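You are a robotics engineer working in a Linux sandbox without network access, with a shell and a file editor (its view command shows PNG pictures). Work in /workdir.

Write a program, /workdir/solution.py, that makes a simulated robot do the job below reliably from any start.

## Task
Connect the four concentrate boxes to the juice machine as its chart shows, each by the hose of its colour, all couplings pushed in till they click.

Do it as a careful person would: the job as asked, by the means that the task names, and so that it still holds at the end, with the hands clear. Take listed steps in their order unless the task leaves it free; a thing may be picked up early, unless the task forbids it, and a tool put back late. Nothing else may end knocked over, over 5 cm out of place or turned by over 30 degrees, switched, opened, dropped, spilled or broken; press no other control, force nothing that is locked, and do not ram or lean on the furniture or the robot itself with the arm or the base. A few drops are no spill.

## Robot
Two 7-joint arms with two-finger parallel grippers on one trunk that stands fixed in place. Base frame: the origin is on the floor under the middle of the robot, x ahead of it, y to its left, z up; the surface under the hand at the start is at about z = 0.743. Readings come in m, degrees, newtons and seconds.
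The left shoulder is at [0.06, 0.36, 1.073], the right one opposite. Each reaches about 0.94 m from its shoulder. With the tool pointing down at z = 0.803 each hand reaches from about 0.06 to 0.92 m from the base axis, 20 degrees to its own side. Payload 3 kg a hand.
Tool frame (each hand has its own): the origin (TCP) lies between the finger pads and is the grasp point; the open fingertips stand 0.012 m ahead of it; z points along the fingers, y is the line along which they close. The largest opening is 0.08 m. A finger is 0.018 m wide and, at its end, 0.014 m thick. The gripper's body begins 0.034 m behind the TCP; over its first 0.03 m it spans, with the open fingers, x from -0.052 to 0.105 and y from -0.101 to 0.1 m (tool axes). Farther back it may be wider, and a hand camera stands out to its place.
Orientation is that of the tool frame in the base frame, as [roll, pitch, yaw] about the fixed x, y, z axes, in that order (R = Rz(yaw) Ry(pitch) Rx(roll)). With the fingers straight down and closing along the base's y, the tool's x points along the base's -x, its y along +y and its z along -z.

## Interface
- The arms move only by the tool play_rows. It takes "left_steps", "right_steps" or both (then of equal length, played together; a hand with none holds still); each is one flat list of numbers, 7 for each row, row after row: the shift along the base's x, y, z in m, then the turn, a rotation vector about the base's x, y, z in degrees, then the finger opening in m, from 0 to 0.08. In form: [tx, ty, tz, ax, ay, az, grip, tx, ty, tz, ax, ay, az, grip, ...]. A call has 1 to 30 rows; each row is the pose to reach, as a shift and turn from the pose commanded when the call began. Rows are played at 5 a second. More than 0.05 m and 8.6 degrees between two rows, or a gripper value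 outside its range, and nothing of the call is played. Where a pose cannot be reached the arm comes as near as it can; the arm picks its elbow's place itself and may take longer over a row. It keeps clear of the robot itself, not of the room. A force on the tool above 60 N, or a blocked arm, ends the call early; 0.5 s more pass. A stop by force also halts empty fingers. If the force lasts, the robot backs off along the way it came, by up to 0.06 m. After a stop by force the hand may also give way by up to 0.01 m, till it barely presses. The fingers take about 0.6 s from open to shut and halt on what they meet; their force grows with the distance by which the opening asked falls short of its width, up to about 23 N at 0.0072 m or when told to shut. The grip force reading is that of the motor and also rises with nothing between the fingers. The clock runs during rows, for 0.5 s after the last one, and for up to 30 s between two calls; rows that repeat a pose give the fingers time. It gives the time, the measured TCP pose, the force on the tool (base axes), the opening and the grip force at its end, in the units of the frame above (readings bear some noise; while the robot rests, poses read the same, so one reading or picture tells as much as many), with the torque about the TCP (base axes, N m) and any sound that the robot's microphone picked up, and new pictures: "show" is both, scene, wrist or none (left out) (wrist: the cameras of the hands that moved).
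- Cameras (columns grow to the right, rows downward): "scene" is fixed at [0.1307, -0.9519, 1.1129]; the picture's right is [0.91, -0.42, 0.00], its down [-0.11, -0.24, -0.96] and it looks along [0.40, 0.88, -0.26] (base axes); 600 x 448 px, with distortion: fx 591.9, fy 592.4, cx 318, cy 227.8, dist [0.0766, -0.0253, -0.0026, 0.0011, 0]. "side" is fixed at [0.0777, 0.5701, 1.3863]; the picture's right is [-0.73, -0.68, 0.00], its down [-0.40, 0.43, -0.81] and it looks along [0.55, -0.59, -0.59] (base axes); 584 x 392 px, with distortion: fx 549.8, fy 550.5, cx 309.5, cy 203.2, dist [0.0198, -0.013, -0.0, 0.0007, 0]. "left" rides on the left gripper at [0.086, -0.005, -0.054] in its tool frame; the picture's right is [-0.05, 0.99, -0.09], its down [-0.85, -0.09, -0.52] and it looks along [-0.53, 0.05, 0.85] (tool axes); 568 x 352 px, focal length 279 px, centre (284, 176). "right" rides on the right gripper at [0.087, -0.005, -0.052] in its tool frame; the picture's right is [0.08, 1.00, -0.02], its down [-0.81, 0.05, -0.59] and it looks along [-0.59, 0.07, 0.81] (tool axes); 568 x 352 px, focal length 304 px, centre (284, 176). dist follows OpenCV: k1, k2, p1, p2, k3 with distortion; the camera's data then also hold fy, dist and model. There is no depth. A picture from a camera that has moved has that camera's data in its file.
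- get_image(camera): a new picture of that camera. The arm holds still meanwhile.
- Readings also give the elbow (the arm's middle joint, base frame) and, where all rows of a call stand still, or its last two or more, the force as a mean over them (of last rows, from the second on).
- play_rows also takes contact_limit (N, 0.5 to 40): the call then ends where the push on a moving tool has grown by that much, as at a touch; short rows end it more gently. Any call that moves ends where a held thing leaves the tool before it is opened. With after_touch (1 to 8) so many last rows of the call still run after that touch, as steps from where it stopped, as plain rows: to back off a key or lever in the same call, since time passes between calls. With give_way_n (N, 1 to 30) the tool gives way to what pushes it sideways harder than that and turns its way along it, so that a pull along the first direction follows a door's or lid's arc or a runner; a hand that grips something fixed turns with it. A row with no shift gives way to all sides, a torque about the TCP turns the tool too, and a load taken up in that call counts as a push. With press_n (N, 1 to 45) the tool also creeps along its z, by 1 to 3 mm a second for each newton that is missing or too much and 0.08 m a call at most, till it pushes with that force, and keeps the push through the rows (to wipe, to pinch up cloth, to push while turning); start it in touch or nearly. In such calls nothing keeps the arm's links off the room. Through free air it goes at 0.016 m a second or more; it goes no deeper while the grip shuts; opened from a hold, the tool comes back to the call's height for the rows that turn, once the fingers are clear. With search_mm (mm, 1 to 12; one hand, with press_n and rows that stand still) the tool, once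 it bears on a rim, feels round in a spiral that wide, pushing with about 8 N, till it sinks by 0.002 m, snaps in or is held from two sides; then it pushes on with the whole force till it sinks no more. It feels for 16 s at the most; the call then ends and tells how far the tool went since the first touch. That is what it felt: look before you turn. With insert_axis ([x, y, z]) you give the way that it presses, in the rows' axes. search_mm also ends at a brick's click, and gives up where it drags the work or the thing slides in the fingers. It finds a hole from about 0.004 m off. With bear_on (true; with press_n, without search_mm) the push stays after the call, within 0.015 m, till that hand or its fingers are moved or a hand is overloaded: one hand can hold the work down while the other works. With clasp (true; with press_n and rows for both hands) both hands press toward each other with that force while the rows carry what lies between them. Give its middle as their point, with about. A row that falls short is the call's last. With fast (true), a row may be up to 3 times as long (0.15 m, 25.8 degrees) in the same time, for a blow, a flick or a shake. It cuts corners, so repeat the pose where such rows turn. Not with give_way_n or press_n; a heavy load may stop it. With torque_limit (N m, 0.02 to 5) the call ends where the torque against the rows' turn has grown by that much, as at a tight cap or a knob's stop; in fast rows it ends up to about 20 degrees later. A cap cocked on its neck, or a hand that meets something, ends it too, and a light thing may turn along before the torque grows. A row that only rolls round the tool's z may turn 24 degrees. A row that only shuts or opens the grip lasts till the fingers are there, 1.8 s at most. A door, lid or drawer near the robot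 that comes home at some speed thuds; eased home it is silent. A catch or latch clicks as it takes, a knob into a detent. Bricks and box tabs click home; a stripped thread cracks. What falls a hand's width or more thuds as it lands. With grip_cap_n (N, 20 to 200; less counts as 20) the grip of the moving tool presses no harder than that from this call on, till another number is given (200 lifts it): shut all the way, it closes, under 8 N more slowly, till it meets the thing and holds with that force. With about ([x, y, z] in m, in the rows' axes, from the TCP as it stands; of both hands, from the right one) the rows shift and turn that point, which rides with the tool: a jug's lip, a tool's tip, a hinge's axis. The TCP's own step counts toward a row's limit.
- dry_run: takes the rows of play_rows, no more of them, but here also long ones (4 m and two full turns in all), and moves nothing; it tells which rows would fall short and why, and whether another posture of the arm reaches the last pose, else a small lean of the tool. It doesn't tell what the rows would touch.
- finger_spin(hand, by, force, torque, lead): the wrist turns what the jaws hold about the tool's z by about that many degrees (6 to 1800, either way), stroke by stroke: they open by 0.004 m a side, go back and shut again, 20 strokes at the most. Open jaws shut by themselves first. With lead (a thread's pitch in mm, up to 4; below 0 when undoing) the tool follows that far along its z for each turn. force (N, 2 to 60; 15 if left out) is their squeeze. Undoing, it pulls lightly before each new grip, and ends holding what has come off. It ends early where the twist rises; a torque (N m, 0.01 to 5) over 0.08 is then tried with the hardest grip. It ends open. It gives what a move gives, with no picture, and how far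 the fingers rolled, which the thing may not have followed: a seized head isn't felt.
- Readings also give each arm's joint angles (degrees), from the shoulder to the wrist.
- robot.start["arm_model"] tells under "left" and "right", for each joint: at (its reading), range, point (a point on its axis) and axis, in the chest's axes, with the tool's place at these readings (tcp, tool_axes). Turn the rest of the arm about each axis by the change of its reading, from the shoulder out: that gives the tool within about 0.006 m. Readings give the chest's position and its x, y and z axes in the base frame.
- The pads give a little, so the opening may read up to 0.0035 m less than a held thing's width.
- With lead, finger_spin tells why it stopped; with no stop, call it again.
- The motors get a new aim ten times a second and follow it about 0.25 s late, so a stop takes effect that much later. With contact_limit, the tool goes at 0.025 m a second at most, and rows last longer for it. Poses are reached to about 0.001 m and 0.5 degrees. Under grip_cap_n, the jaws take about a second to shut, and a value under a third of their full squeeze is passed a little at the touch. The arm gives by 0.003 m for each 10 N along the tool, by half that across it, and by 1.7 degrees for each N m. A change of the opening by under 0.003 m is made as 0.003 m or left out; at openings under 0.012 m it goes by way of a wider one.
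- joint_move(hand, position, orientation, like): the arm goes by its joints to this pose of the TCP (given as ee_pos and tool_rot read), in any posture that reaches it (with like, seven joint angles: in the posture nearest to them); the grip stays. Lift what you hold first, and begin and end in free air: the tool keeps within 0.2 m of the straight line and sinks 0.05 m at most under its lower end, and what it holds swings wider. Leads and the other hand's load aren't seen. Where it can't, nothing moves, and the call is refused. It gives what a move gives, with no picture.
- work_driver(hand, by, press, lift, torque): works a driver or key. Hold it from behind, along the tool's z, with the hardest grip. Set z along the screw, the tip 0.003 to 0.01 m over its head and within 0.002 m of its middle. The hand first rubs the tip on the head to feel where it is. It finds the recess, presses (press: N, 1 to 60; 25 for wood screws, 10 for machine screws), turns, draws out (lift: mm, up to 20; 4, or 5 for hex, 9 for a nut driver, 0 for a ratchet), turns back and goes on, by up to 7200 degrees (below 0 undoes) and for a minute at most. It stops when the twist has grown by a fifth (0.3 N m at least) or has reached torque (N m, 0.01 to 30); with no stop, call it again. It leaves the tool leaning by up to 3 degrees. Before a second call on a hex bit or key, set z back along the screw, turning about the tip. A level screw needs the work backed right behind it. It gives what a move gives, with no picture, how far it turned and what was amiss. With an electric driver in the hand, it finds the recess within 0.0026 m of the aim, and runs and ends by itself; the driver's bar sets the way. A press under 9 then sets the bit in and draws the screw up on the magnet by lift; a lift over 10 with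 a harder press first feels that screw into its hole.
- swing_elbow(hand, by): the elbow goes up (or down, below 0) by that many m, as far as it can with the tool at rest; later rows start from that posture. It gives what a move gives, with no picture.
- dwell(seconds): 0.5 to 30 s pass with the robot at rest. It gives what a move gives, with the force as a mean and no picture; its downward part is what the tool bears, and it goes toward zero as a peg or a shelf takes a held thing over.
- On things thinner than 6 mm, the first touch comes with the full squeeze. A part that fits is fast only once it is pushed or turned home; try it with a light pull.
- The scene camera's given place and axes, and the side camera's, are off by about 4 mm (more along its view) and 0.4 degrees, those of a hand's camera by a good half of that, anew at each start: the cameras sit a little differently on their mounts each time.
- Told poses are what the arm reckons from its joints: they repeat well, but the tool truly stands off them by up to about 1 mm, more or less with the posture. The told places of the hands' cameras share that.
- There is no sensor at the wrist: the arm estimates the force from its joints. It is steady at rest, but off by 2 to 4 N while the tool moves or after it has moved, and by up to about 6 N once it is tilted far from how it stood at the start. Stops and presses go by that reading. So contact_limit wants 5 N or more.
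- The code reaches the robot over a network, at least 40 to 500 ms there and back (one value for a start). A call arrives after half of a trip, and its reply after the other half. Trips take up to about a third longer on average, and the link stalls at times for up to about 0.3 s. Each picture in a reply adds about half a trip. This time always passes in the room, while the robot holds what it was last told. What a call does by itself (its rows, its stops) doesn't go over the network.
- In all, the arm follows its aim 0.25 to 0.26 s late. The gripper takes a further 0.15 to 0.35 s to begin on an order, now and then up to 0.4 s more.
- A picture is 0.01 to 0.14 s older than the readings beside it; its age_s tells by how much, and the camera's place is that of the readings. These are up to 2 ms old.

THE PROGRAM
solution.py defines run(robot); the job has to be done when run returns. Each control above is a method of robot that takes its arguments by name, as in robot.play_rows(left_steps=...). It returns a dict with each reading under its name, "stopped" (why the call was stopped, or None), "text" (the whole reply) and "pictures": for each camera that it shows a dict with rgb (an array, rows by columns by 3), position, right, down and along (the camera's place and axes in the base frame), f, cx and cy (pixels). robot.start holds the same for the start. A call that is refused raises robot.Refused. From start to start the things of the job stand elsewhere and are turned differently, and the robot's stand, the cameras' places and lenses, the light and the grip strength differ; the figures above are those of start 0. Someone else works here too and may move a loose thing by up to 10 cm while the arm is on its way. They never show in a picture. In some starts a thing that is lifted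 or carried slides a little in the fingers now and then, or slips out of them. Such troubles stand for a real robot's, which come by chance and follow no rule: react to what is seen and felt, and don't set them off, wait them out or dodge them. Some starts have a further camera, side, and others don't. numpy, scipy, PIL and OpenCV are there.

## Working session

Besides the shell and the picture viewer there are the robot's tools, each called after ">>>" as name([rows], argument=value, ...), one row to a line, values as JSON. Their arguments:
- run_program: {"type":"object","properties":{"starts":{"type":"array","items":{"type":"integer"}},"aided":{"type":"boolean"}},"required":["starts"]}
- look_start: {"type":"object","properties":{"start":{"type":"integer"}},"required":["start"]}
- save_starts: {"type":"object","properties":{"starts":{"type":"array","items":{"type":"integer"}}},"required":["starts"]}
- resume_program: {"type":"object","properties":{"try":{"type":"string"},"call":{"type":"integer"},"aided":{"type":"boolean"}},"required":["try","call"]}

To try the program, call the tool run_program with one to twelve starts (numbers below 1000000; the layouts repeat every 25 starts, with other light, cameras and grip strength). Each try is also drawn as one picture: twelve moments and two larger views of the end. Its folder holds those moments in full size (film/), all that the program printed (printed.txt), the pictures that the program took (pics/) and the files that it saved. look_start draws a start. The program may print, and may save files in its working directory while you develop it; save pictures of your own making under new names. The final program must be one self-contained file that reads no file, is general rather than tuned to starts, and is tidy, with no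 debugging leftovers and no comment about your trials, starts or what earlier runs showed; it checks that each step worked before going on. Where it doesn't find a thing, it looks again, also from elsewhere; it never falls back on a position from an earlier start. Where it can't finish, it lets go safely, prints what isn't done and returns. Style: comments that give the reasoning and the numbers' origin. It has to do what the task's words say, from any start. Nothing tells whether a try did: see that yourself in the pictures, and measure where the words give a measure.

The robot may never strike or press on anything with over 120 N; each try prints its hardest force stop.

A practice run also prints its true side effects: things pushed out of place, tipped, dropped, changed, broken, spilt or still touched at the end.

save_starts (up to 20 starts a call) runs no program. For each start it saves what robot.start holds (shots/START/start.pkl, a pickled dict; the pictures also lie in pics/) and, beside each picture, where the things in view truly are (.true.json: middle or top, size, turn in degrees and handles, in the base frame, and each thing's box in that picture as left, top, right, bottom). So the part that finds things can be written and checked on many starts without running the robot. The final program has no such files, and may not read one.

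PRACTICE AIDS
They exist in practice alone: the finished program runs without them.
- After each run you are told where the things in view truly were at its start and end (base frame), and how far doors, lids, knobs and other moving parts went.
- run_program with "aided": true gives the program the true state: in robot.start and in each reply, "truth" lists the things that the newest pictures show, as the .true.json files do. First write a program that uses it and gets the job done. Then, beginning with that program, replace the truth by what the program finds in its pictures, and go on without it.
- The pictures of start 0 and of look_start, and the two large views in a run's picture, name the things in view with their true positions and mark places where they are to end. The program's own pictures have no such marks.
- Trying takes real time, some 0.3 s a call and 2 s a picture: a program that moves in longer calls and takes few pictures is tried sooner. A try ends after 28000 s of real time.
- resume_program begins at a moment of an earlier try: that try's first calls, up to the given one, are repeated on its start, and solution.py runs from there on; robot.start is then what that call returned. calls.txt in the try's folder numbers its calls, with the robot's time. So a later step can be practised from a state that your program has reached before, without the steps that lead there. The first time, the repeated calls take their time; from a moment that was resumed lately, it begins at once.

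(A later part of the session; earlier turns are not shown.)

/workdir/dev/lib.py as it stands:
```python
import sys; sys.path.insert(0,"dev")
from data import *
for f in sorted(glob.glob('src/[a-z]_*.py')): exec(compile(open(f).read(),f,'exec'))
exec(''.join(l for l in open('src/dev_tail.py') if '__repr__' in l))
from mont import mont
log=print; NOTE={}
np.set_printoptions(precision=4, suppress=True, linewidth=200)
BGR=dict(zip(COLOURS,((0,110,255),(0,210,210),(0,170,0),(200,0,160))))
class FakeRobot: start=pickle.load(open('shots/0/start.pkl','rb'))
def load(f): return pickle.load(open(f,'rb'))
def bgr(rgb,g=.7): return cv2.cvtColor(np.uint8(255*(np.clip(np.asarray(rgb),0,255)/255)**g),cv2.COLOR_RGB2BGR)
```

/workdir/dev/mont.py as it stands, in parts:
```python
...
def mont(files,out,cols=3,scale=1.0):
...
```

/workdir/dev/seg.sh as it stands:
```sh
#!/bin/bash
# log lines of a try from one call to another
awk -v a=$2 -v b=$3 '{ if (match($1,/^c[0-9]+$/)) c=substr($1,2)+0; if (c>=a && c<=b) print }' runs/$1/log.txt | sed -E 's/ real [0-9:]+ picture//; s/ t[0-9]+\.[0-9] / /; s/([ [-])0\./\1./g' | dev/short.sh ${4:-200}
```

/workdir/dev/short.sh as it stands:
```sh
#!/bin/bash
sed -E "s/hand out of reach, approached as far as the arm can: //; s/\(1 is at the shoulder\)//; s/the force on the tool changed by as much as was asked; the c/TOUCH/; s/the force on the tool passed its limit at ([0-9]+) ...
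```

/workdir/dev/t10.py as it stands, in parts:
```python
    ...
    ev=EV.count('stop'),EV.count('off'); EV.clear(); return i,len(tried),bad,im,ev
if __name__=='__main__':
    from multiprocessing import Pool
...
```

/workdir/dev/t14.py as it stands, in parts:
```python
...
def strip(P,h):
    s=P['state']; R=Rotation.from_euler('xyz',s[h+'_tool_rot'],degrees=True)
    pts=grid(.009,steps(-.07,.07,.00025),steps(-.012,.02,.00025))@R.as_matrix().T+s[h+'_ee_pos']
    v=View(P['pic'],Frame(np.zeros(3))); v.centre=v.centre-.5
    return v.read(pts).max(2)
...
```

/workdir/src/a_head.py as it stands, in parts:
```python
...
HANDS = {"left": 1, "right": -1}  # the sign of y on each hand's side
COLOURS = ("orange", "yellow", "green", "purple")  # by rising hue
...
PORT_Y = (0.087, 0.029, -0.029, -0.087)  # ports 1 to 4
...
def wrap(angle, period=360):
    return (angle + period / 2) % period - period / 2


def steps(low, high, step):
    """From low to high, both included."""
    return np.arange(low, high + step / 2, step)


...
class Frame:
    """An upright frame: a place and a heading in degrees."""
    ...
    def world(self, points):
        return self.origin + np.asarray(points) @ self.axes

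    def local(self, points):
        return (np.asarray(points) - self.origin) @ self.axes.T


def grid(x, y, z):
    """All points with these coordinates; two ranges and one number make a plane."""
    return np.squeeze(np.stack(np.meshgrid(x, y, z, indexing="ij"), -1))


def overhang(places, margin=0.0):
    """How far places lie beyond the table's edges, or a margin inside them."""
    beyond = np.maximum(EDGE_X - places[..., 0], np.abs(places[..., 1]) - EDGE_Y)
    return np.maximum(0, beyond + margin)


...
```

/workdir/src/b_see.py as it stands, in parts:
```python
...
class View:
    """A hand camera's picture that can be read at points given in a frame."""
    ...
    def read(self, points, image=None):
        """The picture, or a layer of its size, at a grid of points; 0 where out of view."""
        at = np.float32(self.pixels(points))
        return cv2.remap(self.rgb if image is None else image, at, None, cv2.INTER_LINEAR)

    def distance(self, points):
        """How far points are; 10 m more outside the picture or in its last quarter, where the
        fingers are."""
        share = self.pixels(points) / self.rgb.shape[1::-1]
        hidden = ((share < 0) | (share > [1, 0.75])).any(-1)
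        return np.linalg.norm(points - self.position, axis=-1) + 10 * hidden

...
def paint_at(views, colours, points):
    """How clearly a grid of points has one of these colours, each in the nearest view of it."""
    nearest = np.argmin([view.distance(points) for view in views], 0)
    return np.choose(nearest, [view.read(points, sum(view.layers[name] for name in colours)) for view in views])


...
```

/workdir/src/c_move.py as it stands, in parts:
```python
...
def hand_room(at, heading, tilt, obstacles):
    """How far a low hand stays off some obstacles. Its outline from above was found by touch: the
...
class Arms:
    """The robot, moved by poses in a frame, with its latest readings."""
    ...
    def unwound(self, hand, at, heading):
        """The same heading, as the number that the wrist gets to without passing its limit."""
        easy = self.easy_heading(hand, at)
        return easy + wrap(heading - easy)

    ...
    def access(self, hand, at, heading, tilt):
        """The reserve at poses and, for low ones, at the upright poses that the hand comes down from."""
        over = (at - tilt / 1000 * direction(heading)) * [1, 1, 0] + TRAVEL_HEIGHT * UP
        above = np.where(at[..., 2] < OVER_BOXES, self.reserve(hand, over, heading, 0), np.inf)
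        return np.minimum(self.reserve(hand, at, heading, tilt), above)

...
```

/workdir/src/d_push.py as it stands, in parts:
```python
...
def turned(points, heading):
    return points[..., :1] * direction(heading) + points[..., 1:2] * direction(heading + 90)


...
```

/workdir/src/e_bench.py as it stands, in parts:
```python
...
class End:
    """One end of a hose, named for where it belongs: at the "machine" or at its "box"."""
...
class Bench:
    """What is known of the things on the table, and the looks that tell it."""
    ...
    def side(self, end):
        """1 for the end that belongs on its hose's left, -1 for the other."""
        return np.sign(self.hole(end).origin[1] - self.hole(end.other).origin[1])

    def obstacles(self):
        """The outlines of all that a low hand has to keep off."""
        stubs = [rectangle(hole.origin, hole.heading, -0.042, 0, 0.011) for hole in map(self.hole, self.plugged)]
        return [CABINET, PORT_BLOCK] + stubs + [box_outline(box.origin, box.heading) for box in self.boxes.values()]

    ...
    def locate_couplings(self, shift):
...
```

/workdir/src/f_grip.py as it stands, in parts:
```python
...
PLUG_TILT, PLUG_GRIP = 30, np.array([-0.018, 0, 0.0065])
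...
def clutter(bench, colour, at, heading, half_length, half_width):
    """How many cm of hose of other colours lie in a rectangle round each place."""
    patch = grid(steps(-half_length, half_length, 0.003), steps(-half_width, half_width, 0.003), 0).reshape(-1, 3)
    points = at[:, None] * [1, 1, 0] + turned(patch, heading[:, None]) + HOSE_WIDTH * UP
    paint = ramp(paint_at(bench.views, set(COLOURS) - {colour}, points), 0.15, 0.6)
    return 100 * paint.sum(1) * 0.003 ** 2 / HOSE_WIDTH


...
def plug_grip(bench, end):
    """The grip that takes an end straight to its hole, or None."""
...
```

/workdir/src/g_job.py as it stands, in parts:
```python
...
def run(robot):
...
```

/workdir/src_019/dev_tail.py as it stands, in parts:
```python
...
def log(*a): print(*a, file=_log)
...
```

View /workdir/view/a.png

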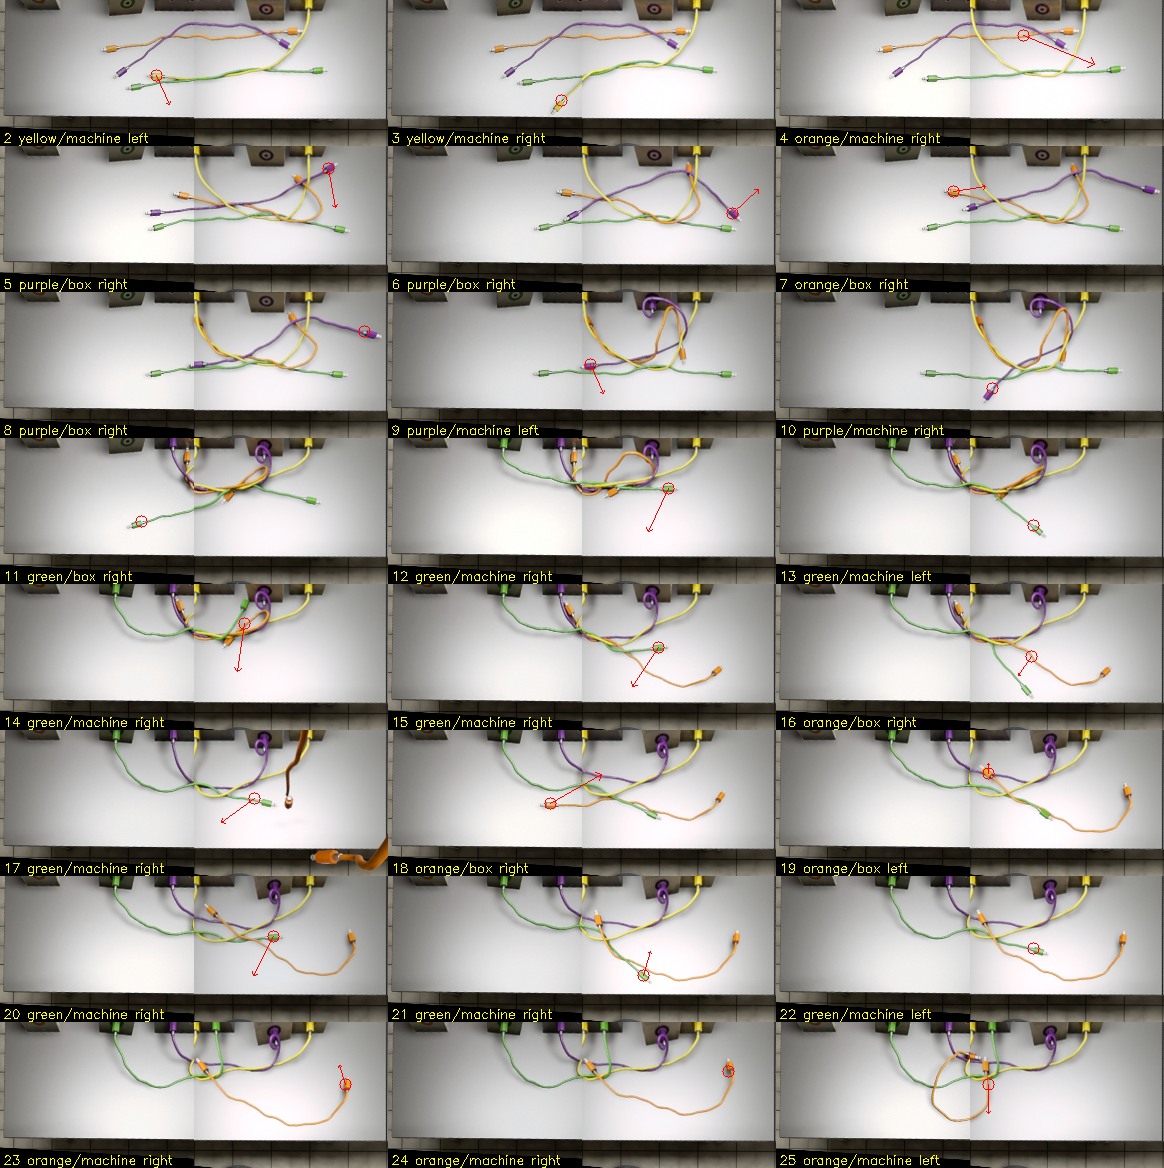

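```bash
cd /workdir && cat > dev/t18.py <<'EOF'
# machine frame error from the true places of plugged couplings
from lib import *
for d in sorted(glob.glob('runs/%s*'%sys.argv[1])):
    E={}
    for f in sorted(glob.glob(d+'/p*.pkl'))[-4:]:
        P=load(f)
        if not P['note'].get('machine'): continue
        m=Frame(*P['note']['machine'])
        for t in P['truth']:
            if 'coupling' in t['name']:
                l=m.local(t['centre'])
                for k,y in enumerate(PORT_Y):
                    e=l-[-.015,y,.05]
                    if np.abs(e).max()<.012: E[k]=e*1000
    print(d[-3:],' '.join('%d:%s'%(k,np.round(E[k],1)) for k in sorted(E)),{k:round(v*1000,1) for k,v in P['note'].get('offsets',{}).items()})
EOF
python dev/t18.py 025; python dev/t18.py 019;  grep -E '^(boxes|plan)' runs/025_start401/log.txt | head -9 | cut -c1-150; for s in 405 408 415; do grep -B4 -A3 -m1 hooked runs/025_start$s/log.txt | sed -E 's/ real [0-9:]+ picture//; s/ t[0-9]+\.[0-9] / /; s/([ [-])0\./\1./g' | dev/short.sh 150; done
```

```text
401 0:[ 7.7 -1.7 -0.8] 2:[ 6.7 -1.2 -0.8] 3:[ 6.8 -1.4  0.2] {'left': np.float64(-1.2), 'right': np.float64(-1.0)}
404 1:[ 4.3 -0.9 -0.4] 2:[ 4.2 -1.2 -0.4] 3:[ 5.1 -1.6 -0.4] {'left': np.float64(0.5), 'right': np.float64(-2.2)}
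405 0:[ 1.6 -0.3  0.1] 1:[ 2.2 -0.3  0.1] 2:[ 1.7 -0.3  0.1] 3:[ 1.2 -0.3  0.1] {'left': np.float64(-1.5), 'right': np.float64(-1.5)}
406 0:[ 0.4 -1.2 -0.5] 2:[ 3.5 -1.1 -0.5] 3:[ 4.5 -1.1 -0.5] {'left': np.float64(1.3), 'right': np.float64(-0.5)}
408 0:[ 1.4 -2.  -0.2] 1:[ 1.4 -2.  -0.2] 2:[ 0.3 -2.1 -1.2] 3:[ 0.3 -2.1 -0.2] {'left': 0.0, 'right': 0.0}
410 0:[ 3.  -1.7 -0.6] 1:[ 3.9 -1.8 -0.6] 2:[ 4.9 -1.9 -0.6] 3:[ 5.9 -2.1 -0.6] {'left': np.float64(-3.2), 'right': np.float64(-0.5)}
412 0:[ 0.1 -0.1  0.3] 1:[ 0.2 -0.4  0.3] 2:[ 1.3 -0.5  0.3] 3:[1.3 0.3 0.3] {'left': np.float64(-2.5), 'right': 0.0}
413  {}
415 0:[ 1.3  0.3 -0.8] 1:[1.8 0.2 0.2] 3:[ 1.7 -0.   0.2] {'left': np.float64(1.0), 'right': np.float64(-1.5)}
416 1:[ 7.5 -4.6 -0.1] {'left': np.float64(-1.5), 'right': np.float64(-0.5)}
419 0:[ 6.6 -1.9 -0.4] 1:[ 7.2 -2.  -0.4] 2:[ 6.7 -2.1 -0.4] 3:[ 7.3 -2.2 -0.4] {'left': np.float64(-0.5), 'right': np.float64(-1.2)}
424 0:[ 2.  -0.4 -0.8] 1:[ 3.  -0.5 -0.8] 2:[ 4.  -0.6  0.2] 3:[ 3.9 -0.6 -0.8] {'left': np.float64(0.0), 'right': np.float64(-4.2)}
200 0:[6.  0.2 0.1] 1:[6.  1.  0.1] 2:[4.9 0.8 0.1] 3:[4.8 0.6 0.1] {}
204 0:[1.3 1.5 0. ] 1:[2.3 2.1 0. ] 2:[2.2 1.8 0. ] 3:[2.2 2.5 0. ] {}
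206  {}
208 0:[6.1 2.3 0.1] 1:[7.1 2.2 0.1] 2:[7.1 2.2 0.1] 3:[8.  2.1 0.1] {}
213 0:[4.7 0.  0. ] 1:[ 5.2 -0.   0. ] 2:[4.7 0.  0. ] 3:[ 5.2 -0.   0. ] {}
216 0:[-1.8  2.7 -0.2] 1:[-0.3  2.7 -0.2] 2:[-0.7  2.4 -0.2] 3:[-1.2  3.2 -0.2] {}
219 0:[ 2.3  3.  -0.7] 1:[ 2.9  2.9 -0.7] 2:[ 3.5  2.7 -0.7] {}
224 0:[ 2.   2.6 -1. ] 1:[ 3.   2.5 -1. ] 2:[ 4.   2.4 -1. ] 3:[ 3.9  2.4 -1. ] {}
301 1:[ 5.8 -0.4 -0.3] 2:[ 4.7  0.3 -1.3] 3:[ 4.8  0.1 -1.3] {}
305 0:[ 4.9  1.1 -1.1] 1:[ 4.9  2.1 -0.1] 2:[ 5.9  1.1 -0.1] 3:[ 5.9  1.1 -0.1] {}
310 0:[-2.8 -1.5  0.1] 1:[-1.8 -1.6  0.1] 2:[-0.9 -1.7  0.1] 3:[ 0.1 -1.8  0.1] {}
315 0:[ 5.2  1.  -1. ] 2:[ 4.1  0.9 -1. ] {}
boxes 0.92 h90 0.029 0.426 40 | 0.92 h141 0.034 0.211 15 | 0.93 h332 0.051 -0.227 -1 | 0.90 h105 0.035 -0.397 38
plan orange z8* n32 > 0.082 0.495 1 ; green z8* n14 > 0.062 0.228 2
plan yellow z17 n30 > 0.082 -0.332 2
boxes 0.88 h89 0.074 0.457 18 | 0.88 h142 0.035 0.211 15 | 0.94 h332 0.051 -0.227 -1 | 0.93 h105 0.081 -0.348 1
plan green z8* n15 > 0.067 0.229 1 ; orange z8* n15 > 0.085 0.483 1
boxes 0.89 h89 0.074 0.457 18 | 0.86 h145 0.071 0.221 5 | 0.92 h332 0.052 -0.227 -1 | 0.92 h105 0.081 -0.348 1
plan orange z8* n15 > 0.085 0.483 1
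boxes 0.89 h87 0.086 0.470 0 | 0.89 h145 0.071 0.221 5 | 0.93 h332 0.051 -0.227 -1 | 0.92 h105 0.081 -0.348 1
boxes 0.89 h87 0.086 0.470 0 | 0.91 h141 0.080 0.237 -6 | 0.90 h331 0.058 -0.223 -1 | 0.92 h105 0.081 -0.347 0
plug yellow/box CLICK
 c158 r [-.0261 -.4808 .0565] 1 29 1 F [-6.7,-4.5,-4.5] g .0175 J 15 33 2 -55 MISS .008 
 c159 r [-.0261 -.4807 .0565] 1 29 1 F [1.1,-3.1,1.0] g .0345 J 15 33 2 -55 
 c160 r [-.0374 -.4789 .0902] 1 17 0 F [-1.7,-1.1,2.6] g .0345 J -3 23 20 -39 {cl11} TOUCH 
NOTE hooked
 c161 r [-.0247 -.4813 .0661] 1 29 1 F [1.8,-3.3,.7] g .0345 J 14 33 3 -54 {cl11} TOUCH 
 c162 r [-.1196 -.4811 .3099] 0 -0 0 F [1.6,-1.1,.0] g .0345 J -16 3 62 -24 {cl11} 
 c163 l [-.2819 .2745 .4365] 0 -7 0 F [-2.0,1.8,-1.0] g .08 J -7 1 84 24 
plug purple/box CLICK
 c148 r [-.0358 -.2588 .0581] 7 31 1 F [-9.2,-3.8,-6.7] g .0179 J 0 -9 -10 8 MISS .008 
 c149 r [-.0359 -.2588 .0581] 7 31 1 F [.6,-1.0,-.4] g .0336 J 0 -9 -10 8 
 c150 r [-.0388 -.2589 .064 ] 6 28 1 F [-1.3,-.2,-.5] g .0336 J 0 -9 -6 9 {cl11} TOUCH 
NOTE hooked
 c151 r [-.0349 -.2587 .0684] 7 31 1 F [.0,-.4,-1.7] g .0336 J 0 -9 -9 8 {cl11} TOUCH 
 c152 r [-.12 -.2625 .3092] 7 -0 0 F [1.0,-.3,-.4] g .0336 J 9 -1 60 2 {cl11} 
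 c153 l [-.2822 .2761 .4369] 0 -7 0 F [-.7,-.1,.8] g .0798 J -10 -3 85 18 
plug purple/box CLICK
 c253 r [-.0474 -.2264 .0569] 2 28 0 F [-5.9,-3.6,-5.5] g .0172 J 1 -23 1 22 MISS .007 
 c254 r [-.0474 -.2264 .0569] 2 28 0 F [.4,.3,.6] g .0342 J 1 -23 1 22 
 c255 r [-.0623 -.2255 .1041] 3 12 0 F [-4.5,-.3,1.0] g .0342 J 13 -16 29 13 {cl11} TOUCH 
NOTE hooked
 c256 r [-.044 -.2255 .0667] 2 29 0 F [-4.3,-.9,1.1] g .0342 J 1 -23 0 22 {cl11} TOUCH 
 c257 r [-.0557 -.227 .0919] 2 18 0 F [-3.7,-.5,-.7] g .0342 J 11 -19 18 15 {cl11} TOUCH 
NOTE hooked
```

```bash
cd /workdir && cat > dev/t12.py <<'EOF'
# one line per touch of a hole: first touch depth, then presses
import sys,glob,re,collections
import numpy as np
for d in sorted(glob.glob('runs/%s*'%sys.argv[1])):
    L=open(d+'/log.txt').read().split('\n'); cur=[]; out=[]
    num=lambda l:np.array([float(x) for x in re.search(r'\[(.*?)\]',l)[1].split()])
    for i,l in enumerate(L):
        if l.startswith('NEXT') and '/' in l: w=l.split()[1]; end=w[0]+w.split('/')[1][0]
        if l.startswith('  depth'):
            p=L[i-1]; v=num(l)
            if not cur: cur.append('%s%s t%d'%(end,'(%d)'%round(1000*float(l.split()[-1])) if end[1]=='b' and 'slack' in l else '',round(1000*(v[0]-num(p)[0]+num(L[i-2])[0])))); c=p.split()[0]
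            k=('S' if 'sank' in p else 'f') if 'search' in p else 'w'
            cur.append('%s%d%s'%(k,round(v[0]*1000),'!' if 'True' in l else ''))
        if cur and l.startswith('plug'):
            if 'NONE' in l: cur.append('NONE@'+c)
            if len(sys.argv)<3 or len(cur)>3: out.append(' '.join(cur))
            cur=[]
    print(d[-3:],' | '.join(out))
EOF
python dev/t12.py 025; grep -h search runs/025*/log.txt | sed -E 's/.*search_mm.: 6\}//; s/[0-9.]+//g' | sort | uniq -c
```

```text
401 yb(0) t13 w22! | ym t10 w22! | pb(9) t4 S23 w34! | pm t9 w22! | gb(-14) t6 w28 w40! | gm t6 w7 w9 NONE@c295 | gm t9 w22! | om t9 w14 w28 NONE@c478
404 yb(0) t7 w25! | ym t3 S14 w22! | ob(1) t4 f10 w18! | om t12 w22! | gb(-3) t8 w15! | gm t8 w21!
405 ob(0) t4 S14 w20! | om t4 S15 w21! | yb(4) t8 S15 w25! | ym t9 w22! | pb(2) t3 S15 w23! | pm t12 w20! | gb(3) t10 w25! | gm t7 w19!
406 pb(3) t3 f5 S16 w30! | pm t2 S14 w20! | gb(8) t0 S9 f12 NONE@c306 | gb(9) t5 f11 f13 NONE@c334 | yb(-10) t7 w18 w36 NONE@c403 | yb(-13) t2 w19! | ym t6 S15 w22! | gm t9 w20!
408 ob(-5) t-4 f2 w8! | om t4 S15 w21! | pb(7) t9 S15 w24 w37! | pm t8 w23! | yb(3) t5 S14 w20! | ym t3 S13 w20! | gm t7 w18! | gb(5) t2 S13 w26!
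410 ob(2) t2 S11 w18! | om t4 S15 w18 w22! | pb(1) t5 S16 w23 w30! | pm t5 S9 w18! | yb(2) t7 f17 w24 w30! | ym t2 S8 w12 w21! | gb(-1) t-5 S1 f2 NONE@c334 | gb(-1) t0 S5 w17! | gm t10 w23!
412 pb(2) t5 S12 w19 w22! | pm t1 S7 w13 w18! | ob(0) t-2 S10 w15! | om t10 w18 w22! | yb(4) t7 S17 w20 w23! | ym t2 S8 w14 w18! | gm t7 w17 w19! | gb(-3) t-2 S9 w14 w15!
413 
415 ob(-1) t10 w16! | om t6 w7 w8 NONE@c174 | pb(3) t14 w21! | pm t15 w20! | gb(0) t12 w19! | gm t7 w21! | om t7 w22!
416 pb(6) t8 S20 w31! | ob(-7) t-3 S8 w16! | om t6 S11 w19 w30! | yb(-4) t-2 S11 w20! | pm t3 f6 f11 w35 w38 NONE@c491 | pm t7 w8 w22 NONE@c537 | ym t1 f4 f35 w38 w38 NONE@c567
419 ob(7) t4 S23 w28! | om t5 S19 w21! | pb(11) t3 S14 S15 NONE@c185 | pb(9) t6 S13 S14 NONE@c230 | pb(10) t3 S14 S15 NONE@c258 | yb(2) t10 w24! | ym t11 w21! | gb(0) t8 w19! | gm t9 w20! | pm t6 S17 w22! | pb(9) t2 S13 S15 w29!
424 gb(7) t19 w36! | gm t14 w37! | pb(-7) t8 w28! | pm t7 w35 w35 w10! | yb(-15) t4 w25! | ym t17 w37! | om t11 w36! | ob(0) t0 S19!
      1   ['the left tool went since the first touch: [, , -]']
      2   ['the left tool went since the first touch: [, , ]']
      2   ['the left tool went since the first touch: [, -, ]']
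      2   ['the right tool went since the first touch: [, , -]']
      2   ['the right tool went since the first touch: [, , ]']
      1   ['the right tool went since the first touch: [, -, -]']
      2   ['the right tool went since the first touch: [, -, ]']
      1  it sank and bears again, or is held from two sides; the comm ['the left tool went since the first touch: [, , -]', 'heard: snap']
      2  it sank and bears again, or is held from two sides; the comm ['the left tool went since the first touch: [, , ]']
      6  it sank and bears again, or is held from two sides; the comm ['the left tool went since the first touch: [, -, -]']
      6  it sank and bears again, or is held from two sides; the comm ['the left tool went since the first touch: [, -, ]']
      3  it sank and bears again, or is held from two sides; the comm ['the right tool went since the first touch: [, , -]']
      3  it sank and bears again, or is held from two sides; the comm ['the right tool went since the first touch: [, , ]']
     12  it sank and bears again, or is held from two sides; the comm ['the right tool went since the first touch: [, -, -]']
     11  it sank and bears again, or is held from two sides; the comm ['the right tool went since the first touch: [, -, ]']
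```

```bash
cd /workdir && S=.0031 python dev/top.py 025_start415 0 23 3; dev/seg.sh 025_start415 55 63 130 | grep -v 'hold\| l \['; dev/seg.sh 025_start416 377 384 130 | grep -v 'hold\| l \['
```

```text
 c55 p014_right
closer yellow/box ['0.92 -.202 -.322 -90']
GRIP right (-.202 -.304 .0155 h-90 t30)
 c56 r [-.2019 -.2738 .2505] -90 0 0 F [.5,.5,.6] g .034 J -17 1 51 89 
 c57 r [-.202 -.3041 .04 ] -90 30 0 F [-.2,1.3,.7] g .034 J -39 -10 29 110 {cl11} 
 c58 r [-.2022 -.3043 .0227] -90 29 -0 F [-1.4,1.0,-.9] g .034 J -43 2 27 101 {cl7} TOUCH 
take failed
 c59 r [-.2023 -.3039 .0233] -90 30 -0 F [-.8,.1,1.1] g .034 J -43 2 27 102 
 c60 r [-.2023 -.2743 .3094] -90 0 -0 F [.7,-.3,-1.3] g .034 J -33 0 59 91 {cl11} 
 c61 r [-.2623 -.2648 .4737] 0 17 0 F [.6,.5,-.4] g .08 J -33 -21 64 18 
 untwist right [-33.6 -21. ]
 c62 r [-.2616 -.2658 .4744] 0 17 0 F [.5,-.5,.2] g .08 J 2 0 61 2 
 c63 p015_left
 c377 p084_right
closer yellow/machine ['0.90 -.122 .015 81']
GRIP right (-.125 -.003 .0155 h81 t30)
 c378 r [-.1285 -.0326 .2502] 81 0 0 F [.9,.9,-.3] g .0336 J 14 -5 57 -53 
 c379 r [-.1247 -.0026 .0404] 81 30 -0 F [1.7,-1.4,1.9] g .0336 J 36 7 14 -76 {cl11} 
 c380 r [-.1242 -.0032 .0218] 81 30 -0 F [.6,1.5,2.6] g .0336 J 35 6 12 -76 {cl7} TOUCH 
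take failed
 c381 r [-.1243 -.0032 .0218] 81 30 -0 F [.8,1.4,2.9] g .0336 J 35 6 12 -76 
 c382 r [-.1301 -.0323 .3095] 81 -0 -0 F [1.0,1.0,-.2] g .0336 J 13 -4 64 -53 {cl11} 
 c383 r [-.2621 -.2652 .4741] 0 17 0 F [2.3,1.0,.2] g .08 J 6 3 61 1 
 c384 p085_left
```

View /workdir/view/a.png

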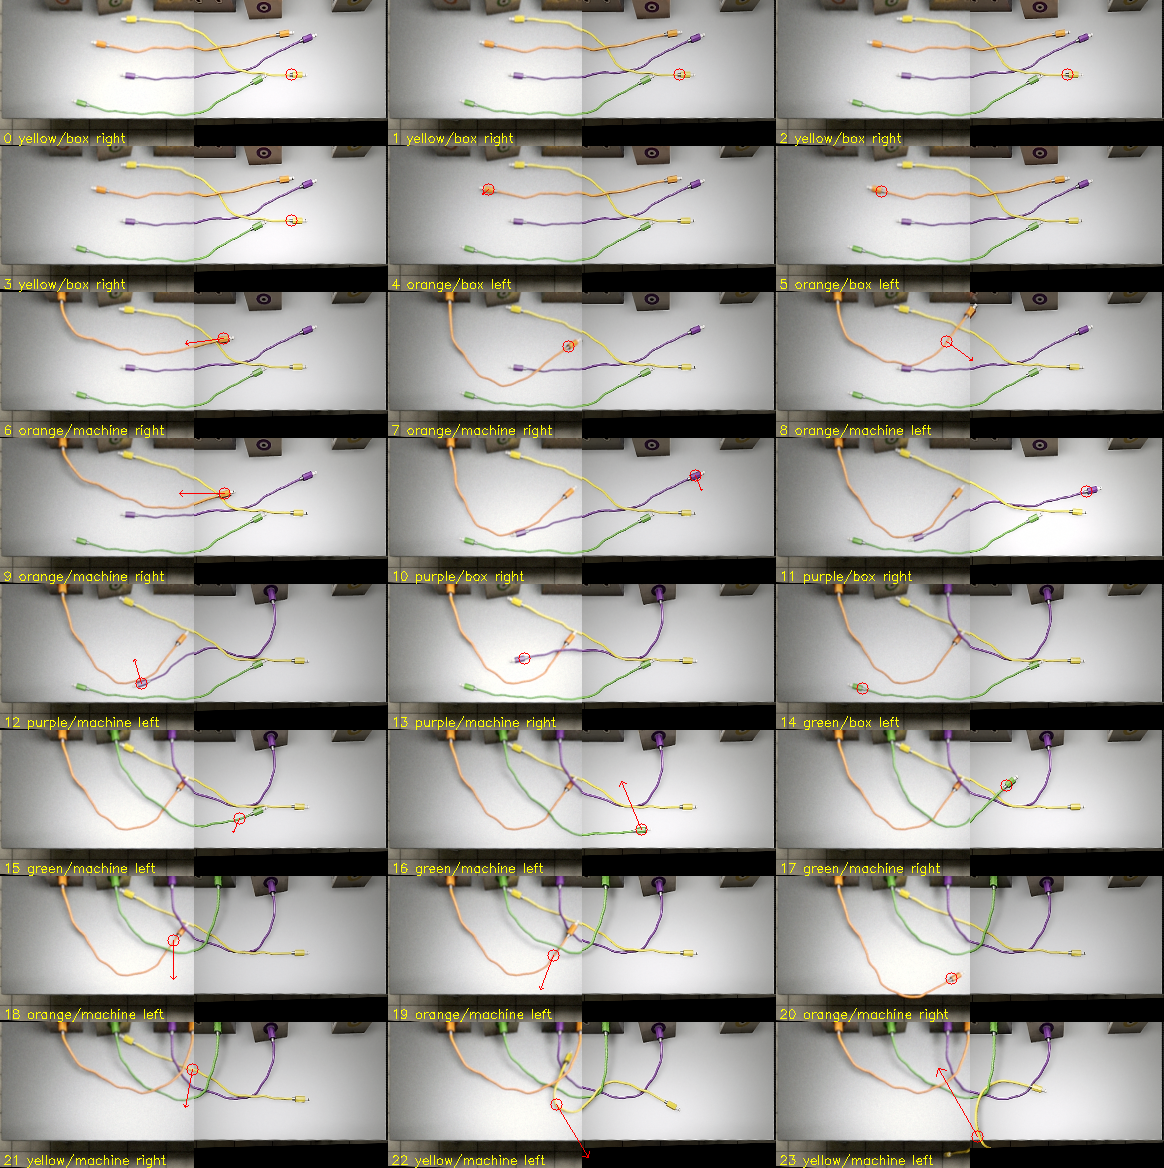

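```bash
cd /workdir && dev/seg.sh 025_start401 52 60 150 | grep -v '^ c'; cat > dev/replay.py <<'EOF'
# rebuild the bench at each decision of a try
from lib import *
import re,lib
def stages(run):
    d='runs/'+run; pics=[]; st=[]; plugged=set()
    E=lambda w:End(*w.split('/'))
    for l in open(d+'/log.txt'):
        m=re.search(r'picture (p\d+_\w+)',l)
        if m: pics.append(m[1])
        if l.startswith('ports'): ports={c:int(i) for c,i in re.findall(r"'(\w+)': np.int64\((\d)",l)}
        if l.startswith('NEXT'): st.append(dict(d=d,pics=pics[-2:],plugged=set(plugged),end=None if 'None' in l[:10] else E(l.split()[1]),line=l.strip(),ports=ports,grip=None,fail=False))
        if l.startswith('GRIP'): st[-1]['grip']=l.strip(); st[-1]['close']=pics[-1]
        if l.startswith('take failed'): st[-1]['fail']=True
        if l.startswith('plug') and 'CLICK' in l: plugged.add(E(l.split()[1]))
    return st
def bench_at(s):
    P=[load(f"{s['d']}/{p}.pkl") for p in s['pics']]; n=P[1]['note']; b=Bench(Arms(FakeRobot)); b.arms.frame=Frame(*n['machine']); b.ports=s['ports']
    b.casts=n['casts']; b.offsets=n.get('offsets',b.offsets); b.boxes={c:Frame(*v) for c,v in n['boxes'].items()}; b.clicked=set(s['plugged'])
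    b.overview=lambda *a:[View(p['pic'],b.arms.frame,b.casts[h],b.offsets[h]) for p,h in zip(P,HANDS)]
    old=lib.log; lib.log=lambda *a:None; b.locate_couplings(0); lib.log=old; b.truth=P[0]['truth']+P[1]['truth'] if P[0]['truth'] else None
    return b
EOF
cat > dev/t19.py <<'EOF'
# outcome of freeing moves
from replay import *
def one(run):
    st=stages(run); out=[]
    for s,t in zip(st,st[1:]):
        if s['grip'] and '->' in s['grip'] and not s['fail']:
            a,b=bench_at(s),bench_at(t); e=s['end']; q=[np.array(list(map(float,m))) for m in re.findall(r'\((\S+) (\S+) \S+ h(\S+) t(\d+)',s['grip'])]
            if e not in a.loose or e not in b.loose: out.append('%s %d %s unseen'%(run[-3:],st.index(s),e)); continue
            c0,c1=a.loose[e],b.loose[e]; idx=np.linalg.norm(c0.origin[:2]-q[0][:2])
            if plug_grip(b,e): out.append('ok%d'%(idx>.02)); continue
            p,h=c1.origin[None],np.array([c1.heading]); at=p+turned(PLUG_GRIP,h)
            out.append('%s %d %s i%d move %s miss %s turn %d got %d h%d | room %.3f res %s clut %.1f edge %.3f loop %s'%(run[-3:],st.index(s),e,idx*100,np.int32((q[1]-q[0])[:2]*100),np.int32((c1.origin[:2]-c0.origin[:2]-(q[1]-q[0])[:2])*100),wrap(q[1][2]-q[0][2]),wrap(c1.heading-c0.heading),wrap(c1.heading),
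              hand_room(at,h,30,b.obstacles())[0],[int(100*b.arms.access(k,at,h,30)[0]) for k in HANDS],clutter(b,e.colour,p,h,.024,.031)[0],overhang(at)[0],[int(abs(b.side(e)*b.arms.unwound(k,at,h)[0]-90)>=180) for k in HANDS]))
    return out
if __name__=='__main__':
    from multiprocessing import Pool
    R=sum(Pool(2).map(one,[d[5:] for d in sorted(glob.glob('runs/%s*'%sys.argv[1]))],1),[])
    print(R.count('ok0'),R.count('ok1')); print('\n'.join(r for r in R if r[:2]!='ok'))
EOF
time python dev/t19.py 025
```

```text
boxes .89 h87 .086 .470 0 | .89 h145 .071 .221 5 | .93 h332 .051 -.227 -1 | .92 h105 .081 -.348 1
 filled 
couplings orange ['0.96 -.066 -.304 -90','0.86 -.120 .256 105']
couplings yellow ['0.90 -.244 -.248 -105','0.84 -.226 .304 105']
couplings green ['0.93 -.234 -.368 -105','0.86 -.282 .188 105']
couplings purple ['0.94 -.104 -.278 -120','0.76 -.192 .224 135']
table True .0003000000000000884 .7348
 hold .73 + inf at 0 skew 20 of 52
 hold .85 + inf at 0 skew 40 of 52
 hold .99 + inf at 0 skew 0 of 52
 hold 1.04 + inf at 0 skew 20 of 52
 hold 1.00 + inf at 0 skew 0 of 52
 hold 1.39 + inf at 0 skew -20 of 52
 hold 1.41 + inf at 0 skew -40 of 52
 hold 1.75 + inf at 0 skew -20 of 52
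 hold .39 + 2.30 at 0 skew 0 of 52
 hold .96 + 2.30 at 0 skew 0 of 52
 hold 1.15 + 2.30 at 0 skew -20 of 52
 hold 1.51 + 2.30 at 0 skew 20 of 52
NEXT yellow/box right (-.244 -.248 .0202 h75 t5) -> (-.154 -.348 .0202 h91 t5)
47 23
401 4 orange/machine i13 move [ -9 -22] miss [ 8 20] turn -51 got 135 h45 | room 0.011 res [-20, 1] clut 7.1 edge 0.000 loop [0, 0]
401 5 purple/box i0 move [-12  -2] miss [-2 -2] turn 17 got -75 h-135 | room 0.010 res [-22, -1] clut 0.1 edge 0.000 loop [0, 0]
401 7 orange/box i0 move [  1 -10] miss [3 2] turn -87 got -30 h45 | room -0.001 res [1, 1] clut 8.8 edge 0.000 loop [0, 0]
401 14 green/machine i6 move [-15   1] miss [ 1 -9] turn -32 got -60 h-90 | room 0.002 res [-1, 0] clut 0.0 edge 0.000 loop [0, 0]
401 16 orange/box i27 move [-6  4] miss [ -8 -36] turn 19 got 150 h-180 | room -0.004 res [-16, 1] clut 0.0 edge 0.000 loop [1, 0]
401 17 green/machine i3 move [-7 10] miss [ 4 -9] turn -116 got -15 h-120 | room 0.040 res [1, -2] clut 4.6 edge 0.000 loop [0, 0]
401 18 orange/box i0 move [  9 -16] miss [1 0] turn -35 got -45 h45 | room 0.034 res [1, 0] clut 2.1 edge 0.000 loop [0, 0]
401 19 orange/box i0 move [3 0] miss [0 0] turn -5 got 0 h45 | room 0.018 res [0, 1] clut 1.9 edge 0.000 loop [0, 0]
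401 20 green/machine i0 move [-12   6] miss [0 0] turn 12 got -45 h-135 | room 0.083 res [5, 0] clut 4.2 edge 0.000 loop [0, 1]
404 4 orange/box i0 move [0 8] miss [0 2] turn 1 got 15 h120 | room 0.007 res [-1, -14] clut 0.0 edge 0.000 loop [0, 0]
404 5 orange/box i0 move [ 1 12] miss [0 0] turn -5 got 0 h120 | room 0.007 res [0, -25] clut 0.0 edge 0.000 loop [0, 0]
404 7 orange/machine i0 move [-18  15] miss [ 18 -15] turn -54 got 30 h-90 | room -0.026 res [2, -2] clut 6.4 edge 0.000 loop [0, 0]
406 2 purple/machine i33 move [-7 -6] miss [6 5] turn 32 got -15 h60 | room -0.045 res [2, 0] clut 0.0 edge 0.000 loop [0, 0]
406 6 orange/box i0 move [-1 -1] miss [0 0] turn 22 got 0 h75 | room 0.004 res [0, 0] clut 0.4 edge 0.000 loop [0, 0]
406 7 orange/box i0 move [-5 22] miss [  5 -22] turn 31 got -15 h60 | room 0.004 res [2, 0] clut 0.2 edge 0.000 loop [0, 0]
406 11 green/box unseen
406 19 green/box unseen
406 21 green/box unseen
408 7 yellow/machine i0 move [ 7 -4] miss [0 0] turn -14 got 0 h90 | room 0.055 res [-2, 3] clut 4.2 edge 0.000 loop [0, 0]
408 10 green/box i0 move [  9 -22] miss [0 3] turn -46 got -45 h45 | room 0.032 res [1, 1] clut 7.1 edge 0.000 loop [0, 0]
408 11 green/box i0 move [ 3 -2] miss [-3  3] turn 12 got 15 h60 | room -0.005 res [0, 2] clut 7.7 edge 0.000 loop [0, 0]
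408 12 green/box i0 move [ 2 -4] miss [ 1 -1] turn 10 got -15 h45 | room -0.017 res [0, 2] clut 0.2 edge 0.000 loop [0, 0]
408 13 green/box i8 move [-12  21] miss [-1  1] turn 56 got 30 h75 | room 0.029 res [0, 2] clut 0.0 edge 0.000 loop [0, 0]
410 0 orange/box i33 move [-4  6] miss [1 0] turn -30 got 0 h60 | room 0.000 res [2, -13] clut 0.0 edge 0.000 loop [0, 0]
410 9 green/box i0 move [ 4 16] miss [0 0] turn -5 got 0 h90 | room 0.057 res [0, -4] clut 4.6 edge 0.000 loop [0, 0]
410 10 yellow/box i0 move [13  0] miss [0 0] turn 27 got 15 h-75 | room 0.004 res [2, 0] clut 0.0 edge 0.000 loop [0, 0]
412 2 purple/machine i21 move [-6  1] miss [ 6 -1] turn 15 got -30 h60 | room -0.025 res [1, 2] clut 0.0 edge 0.000 loop [0, 0]
412 11 yellow/machine i0 move [-6 -6] miss [0 0] turn 16 got 30 h120 | room 0.113 res [0, 3] clut 5.0 edge 0.000 loop [1, 0]
412 14 green/box i0 move [ 21 -18] miss [4 6] turn -72 got -30 h90 | room -0.067 res [-6, 4] clut 4.1 edge 0.000 loop [0, 0]
412 18 green/box unseen
412 19 green/box unseen
415 8 orange/machine i11 move [-6 -7] miss [-5 -1] turn -11 got -45 h-75 | room 0.047 res [3, 0] clut 4.3 edge 0.000 loop [0, 0]
415 18 orange/machine i3 move [-11   0] miss [12  0] turn -28 got 0 h-30 | room 0.064 res [1, 4] clut 5.1 edge 0.000 loop [0, 0]
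415 21 yellow/machine i21 move [-11   2] miss [  6 -18] turn 44 got -90 h-30 | room 0.017 res [2, 4] clut 8.8 edge 0.000 loop [0, 0]
415 22 yellow/machine unseen
415 23 yellow/machine unseen
416 0 orange/box unseen
416 3 purple/machine i17 move [-13   0] miss [-1  0] turn 73 got 0 h75 | room 0.093 res [0, 2] clut 6.2 edge 0.000 loop [0, 0]
416 8 orange/box i4 move [ 4 -2] miss [0 0] turn -9 got -15 h60 | room 0.043 res [3, -8] clut 3.2 edge 0.000 loop [0, 0]
416 10 orange/machine i1 move [-16  12] miss [ 0 -2] turn -44 got -45 h-120 | room 0.184 res [5, 0] clut 4.4 edge 0.000 loop [0, 1]
419 0 green/box i0 move [7 3] miss [0 0] turn -13 got -15 h90 | room 0.116 res [0, 0] clut 0.0 edge 0.000 loop [0, 0]
419 9 yellow/box i0 move [  0 -12] miss [0 0] turn 4 got 15 h-90 | room 0.117 res [-7, 0] clut 1.8 edge 0.000 loop [0, 0]
424 4 orange/box i21 move [-6 20] miss [  9 -33] turn 54 got -165 h-75 | room -0.043 res [3, -4] clut 0.0 edge 0.000 loop [0, 0]
424 8 purple/machine i0 move [-15 -10] miss [0 1] turn 37 got 45 h135 | room 0.135 res [1, 5] clut 2.5 edge 0.000 loop [1, 0]
424 20 orange/box i19 move [-12 -16] miss [-15  20] turn 47 got 75 h60 | room 0.181 res [0, 0] clut 0.0 edge 0.000 loop [0, 0]
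real	4m8.738s
user	7m52.044s
sys	0m1.590s
```

```bash
cd /workdir && cat > dev/t20.py <<'EOF'
from replay import *
ims=[]
for run,k in [('408',7),('412',11),('416',10),('410',9),('419',9),('424',8),('401',20),('416',8)]:
    st=stages('025_start'+run); e=st[k]['end']; b=bench_at(st[k+1]); c=b.loose[e]; G=c.world(grid(-steps(-.06,.06,.0008),-steps(-.06,.06,.0008),-.002))
    v=min(b.views,key=lambda v:v.distance(c.origin)); a=bgr(v.read(G),1); p=np.uint8(255*np.clip(paint_at(b.views,set(COLOURS)-{e.colour},G),0,1))
    im=np.vstack([a,np.repeat(p[...,None],3,2)]); cv2.putText(im,'%s %s'%(run,e),(2,12),0,.4,(0,0,255)); ims.append(im)
mont(ims,'view/a.png',8,1)
EOF
python dev/t20.py; grep -h 'out of reach' runs/025*/log.txt | grep MISS | sed -E 's/ t[0-9]+\.[0-9] / /; s/([ [-])0\./\1./g; s/F \[.*g / /' | cut -c1-230
```

```text
  c174 r [-.1865  .3303  .3333] -0 -1 0  .0801 J 16 -12 94 57 MISS .164   ['right hand out of reach, approached as far as the arm can: row 14 (row 14: the arm is stretched; short by .01 m and .0 degrees)']
  c266 r [-.0483  .2653  .1368] 4 3 0  .0341 J -13 11 76 39 MISS .187 {'contact_limit': 11}  ['right hand out of reach, approached as far as the arm can: row 4 (row 4: the arm is stretched; short by .007 m and 3.0 degrees)']
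  c392 r [-.1875  .3288  .3337] -0 -1 -0  .0801 J 18 -14 94 58 MISS .167   ['right hand out of reach, approached as far as the arm can: row 14 (row 14: the arm is stretched; short by .013 m and .0 degrees)']
  c449 l [-.0504 -.0842  .1231] 0 3 0  .0338 J -7 5 75 37 MISS .199 {'contact_limit': 11}  ['left hand out of reach, approached as far as the arm can: row 4 (row 4: the arm is stretched; short by .007 m and 3.0 degrees)']
  c48 l [-.1733 -.3623  .3105] -2 0 0  .0801 J 19 -16 93 60 MISS .092   ['left hand out of reach, approached as far as the arm can: row 15 (row 15: the arm is stretched; short by .026 m and .0 degrees)']
  c358 r [-.1823  .245   .32  ] 1 -1 -0  .08 J 12 -10 94 53 MISS .088   ['right hand out of reach, approached as far as the arm can: row 13 (row 13: the arm is stretched; short by .013 m and .0 degrees)']
  c494 r [-.1782  .2452  .3158] 6 -0 -0  .08 J 12 -10 93 48 MISS .071   ['right hand out of reach, approached as far as the arm can: row 13 (row 13: the arm is stretched; short by .027 m and .0 degrees)']
  c502 r [-.1785  .2455  .3157] 6 -1 0  .08 J 2 -1 92 46 MISS .071   ['right hand out of reach, approached as far as the arm can: row 13 (row 13: the arm is stretched; short by .026 m and .0 degrees)']
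  c250 l [-.1861 -.3083  .3256] -3 -1 -0  .0795 J 15 -12 95 56 MISS .111   ['left hand out of reach, approached as far as the arm can: row 15 (row 15: the arm is stretched; short by .041 m and .0 degrees)']
  c336 l [-.0446  .0318  .1188] 0 5 1  .0344 J -14 11 73 27 MISS .206 {'contact_limit': 11}  ['left hand out of reach, approached as far as the arm can: row 4 (row 4: the arm is stretched; short by .009 m and 4.0 degrees)']
```

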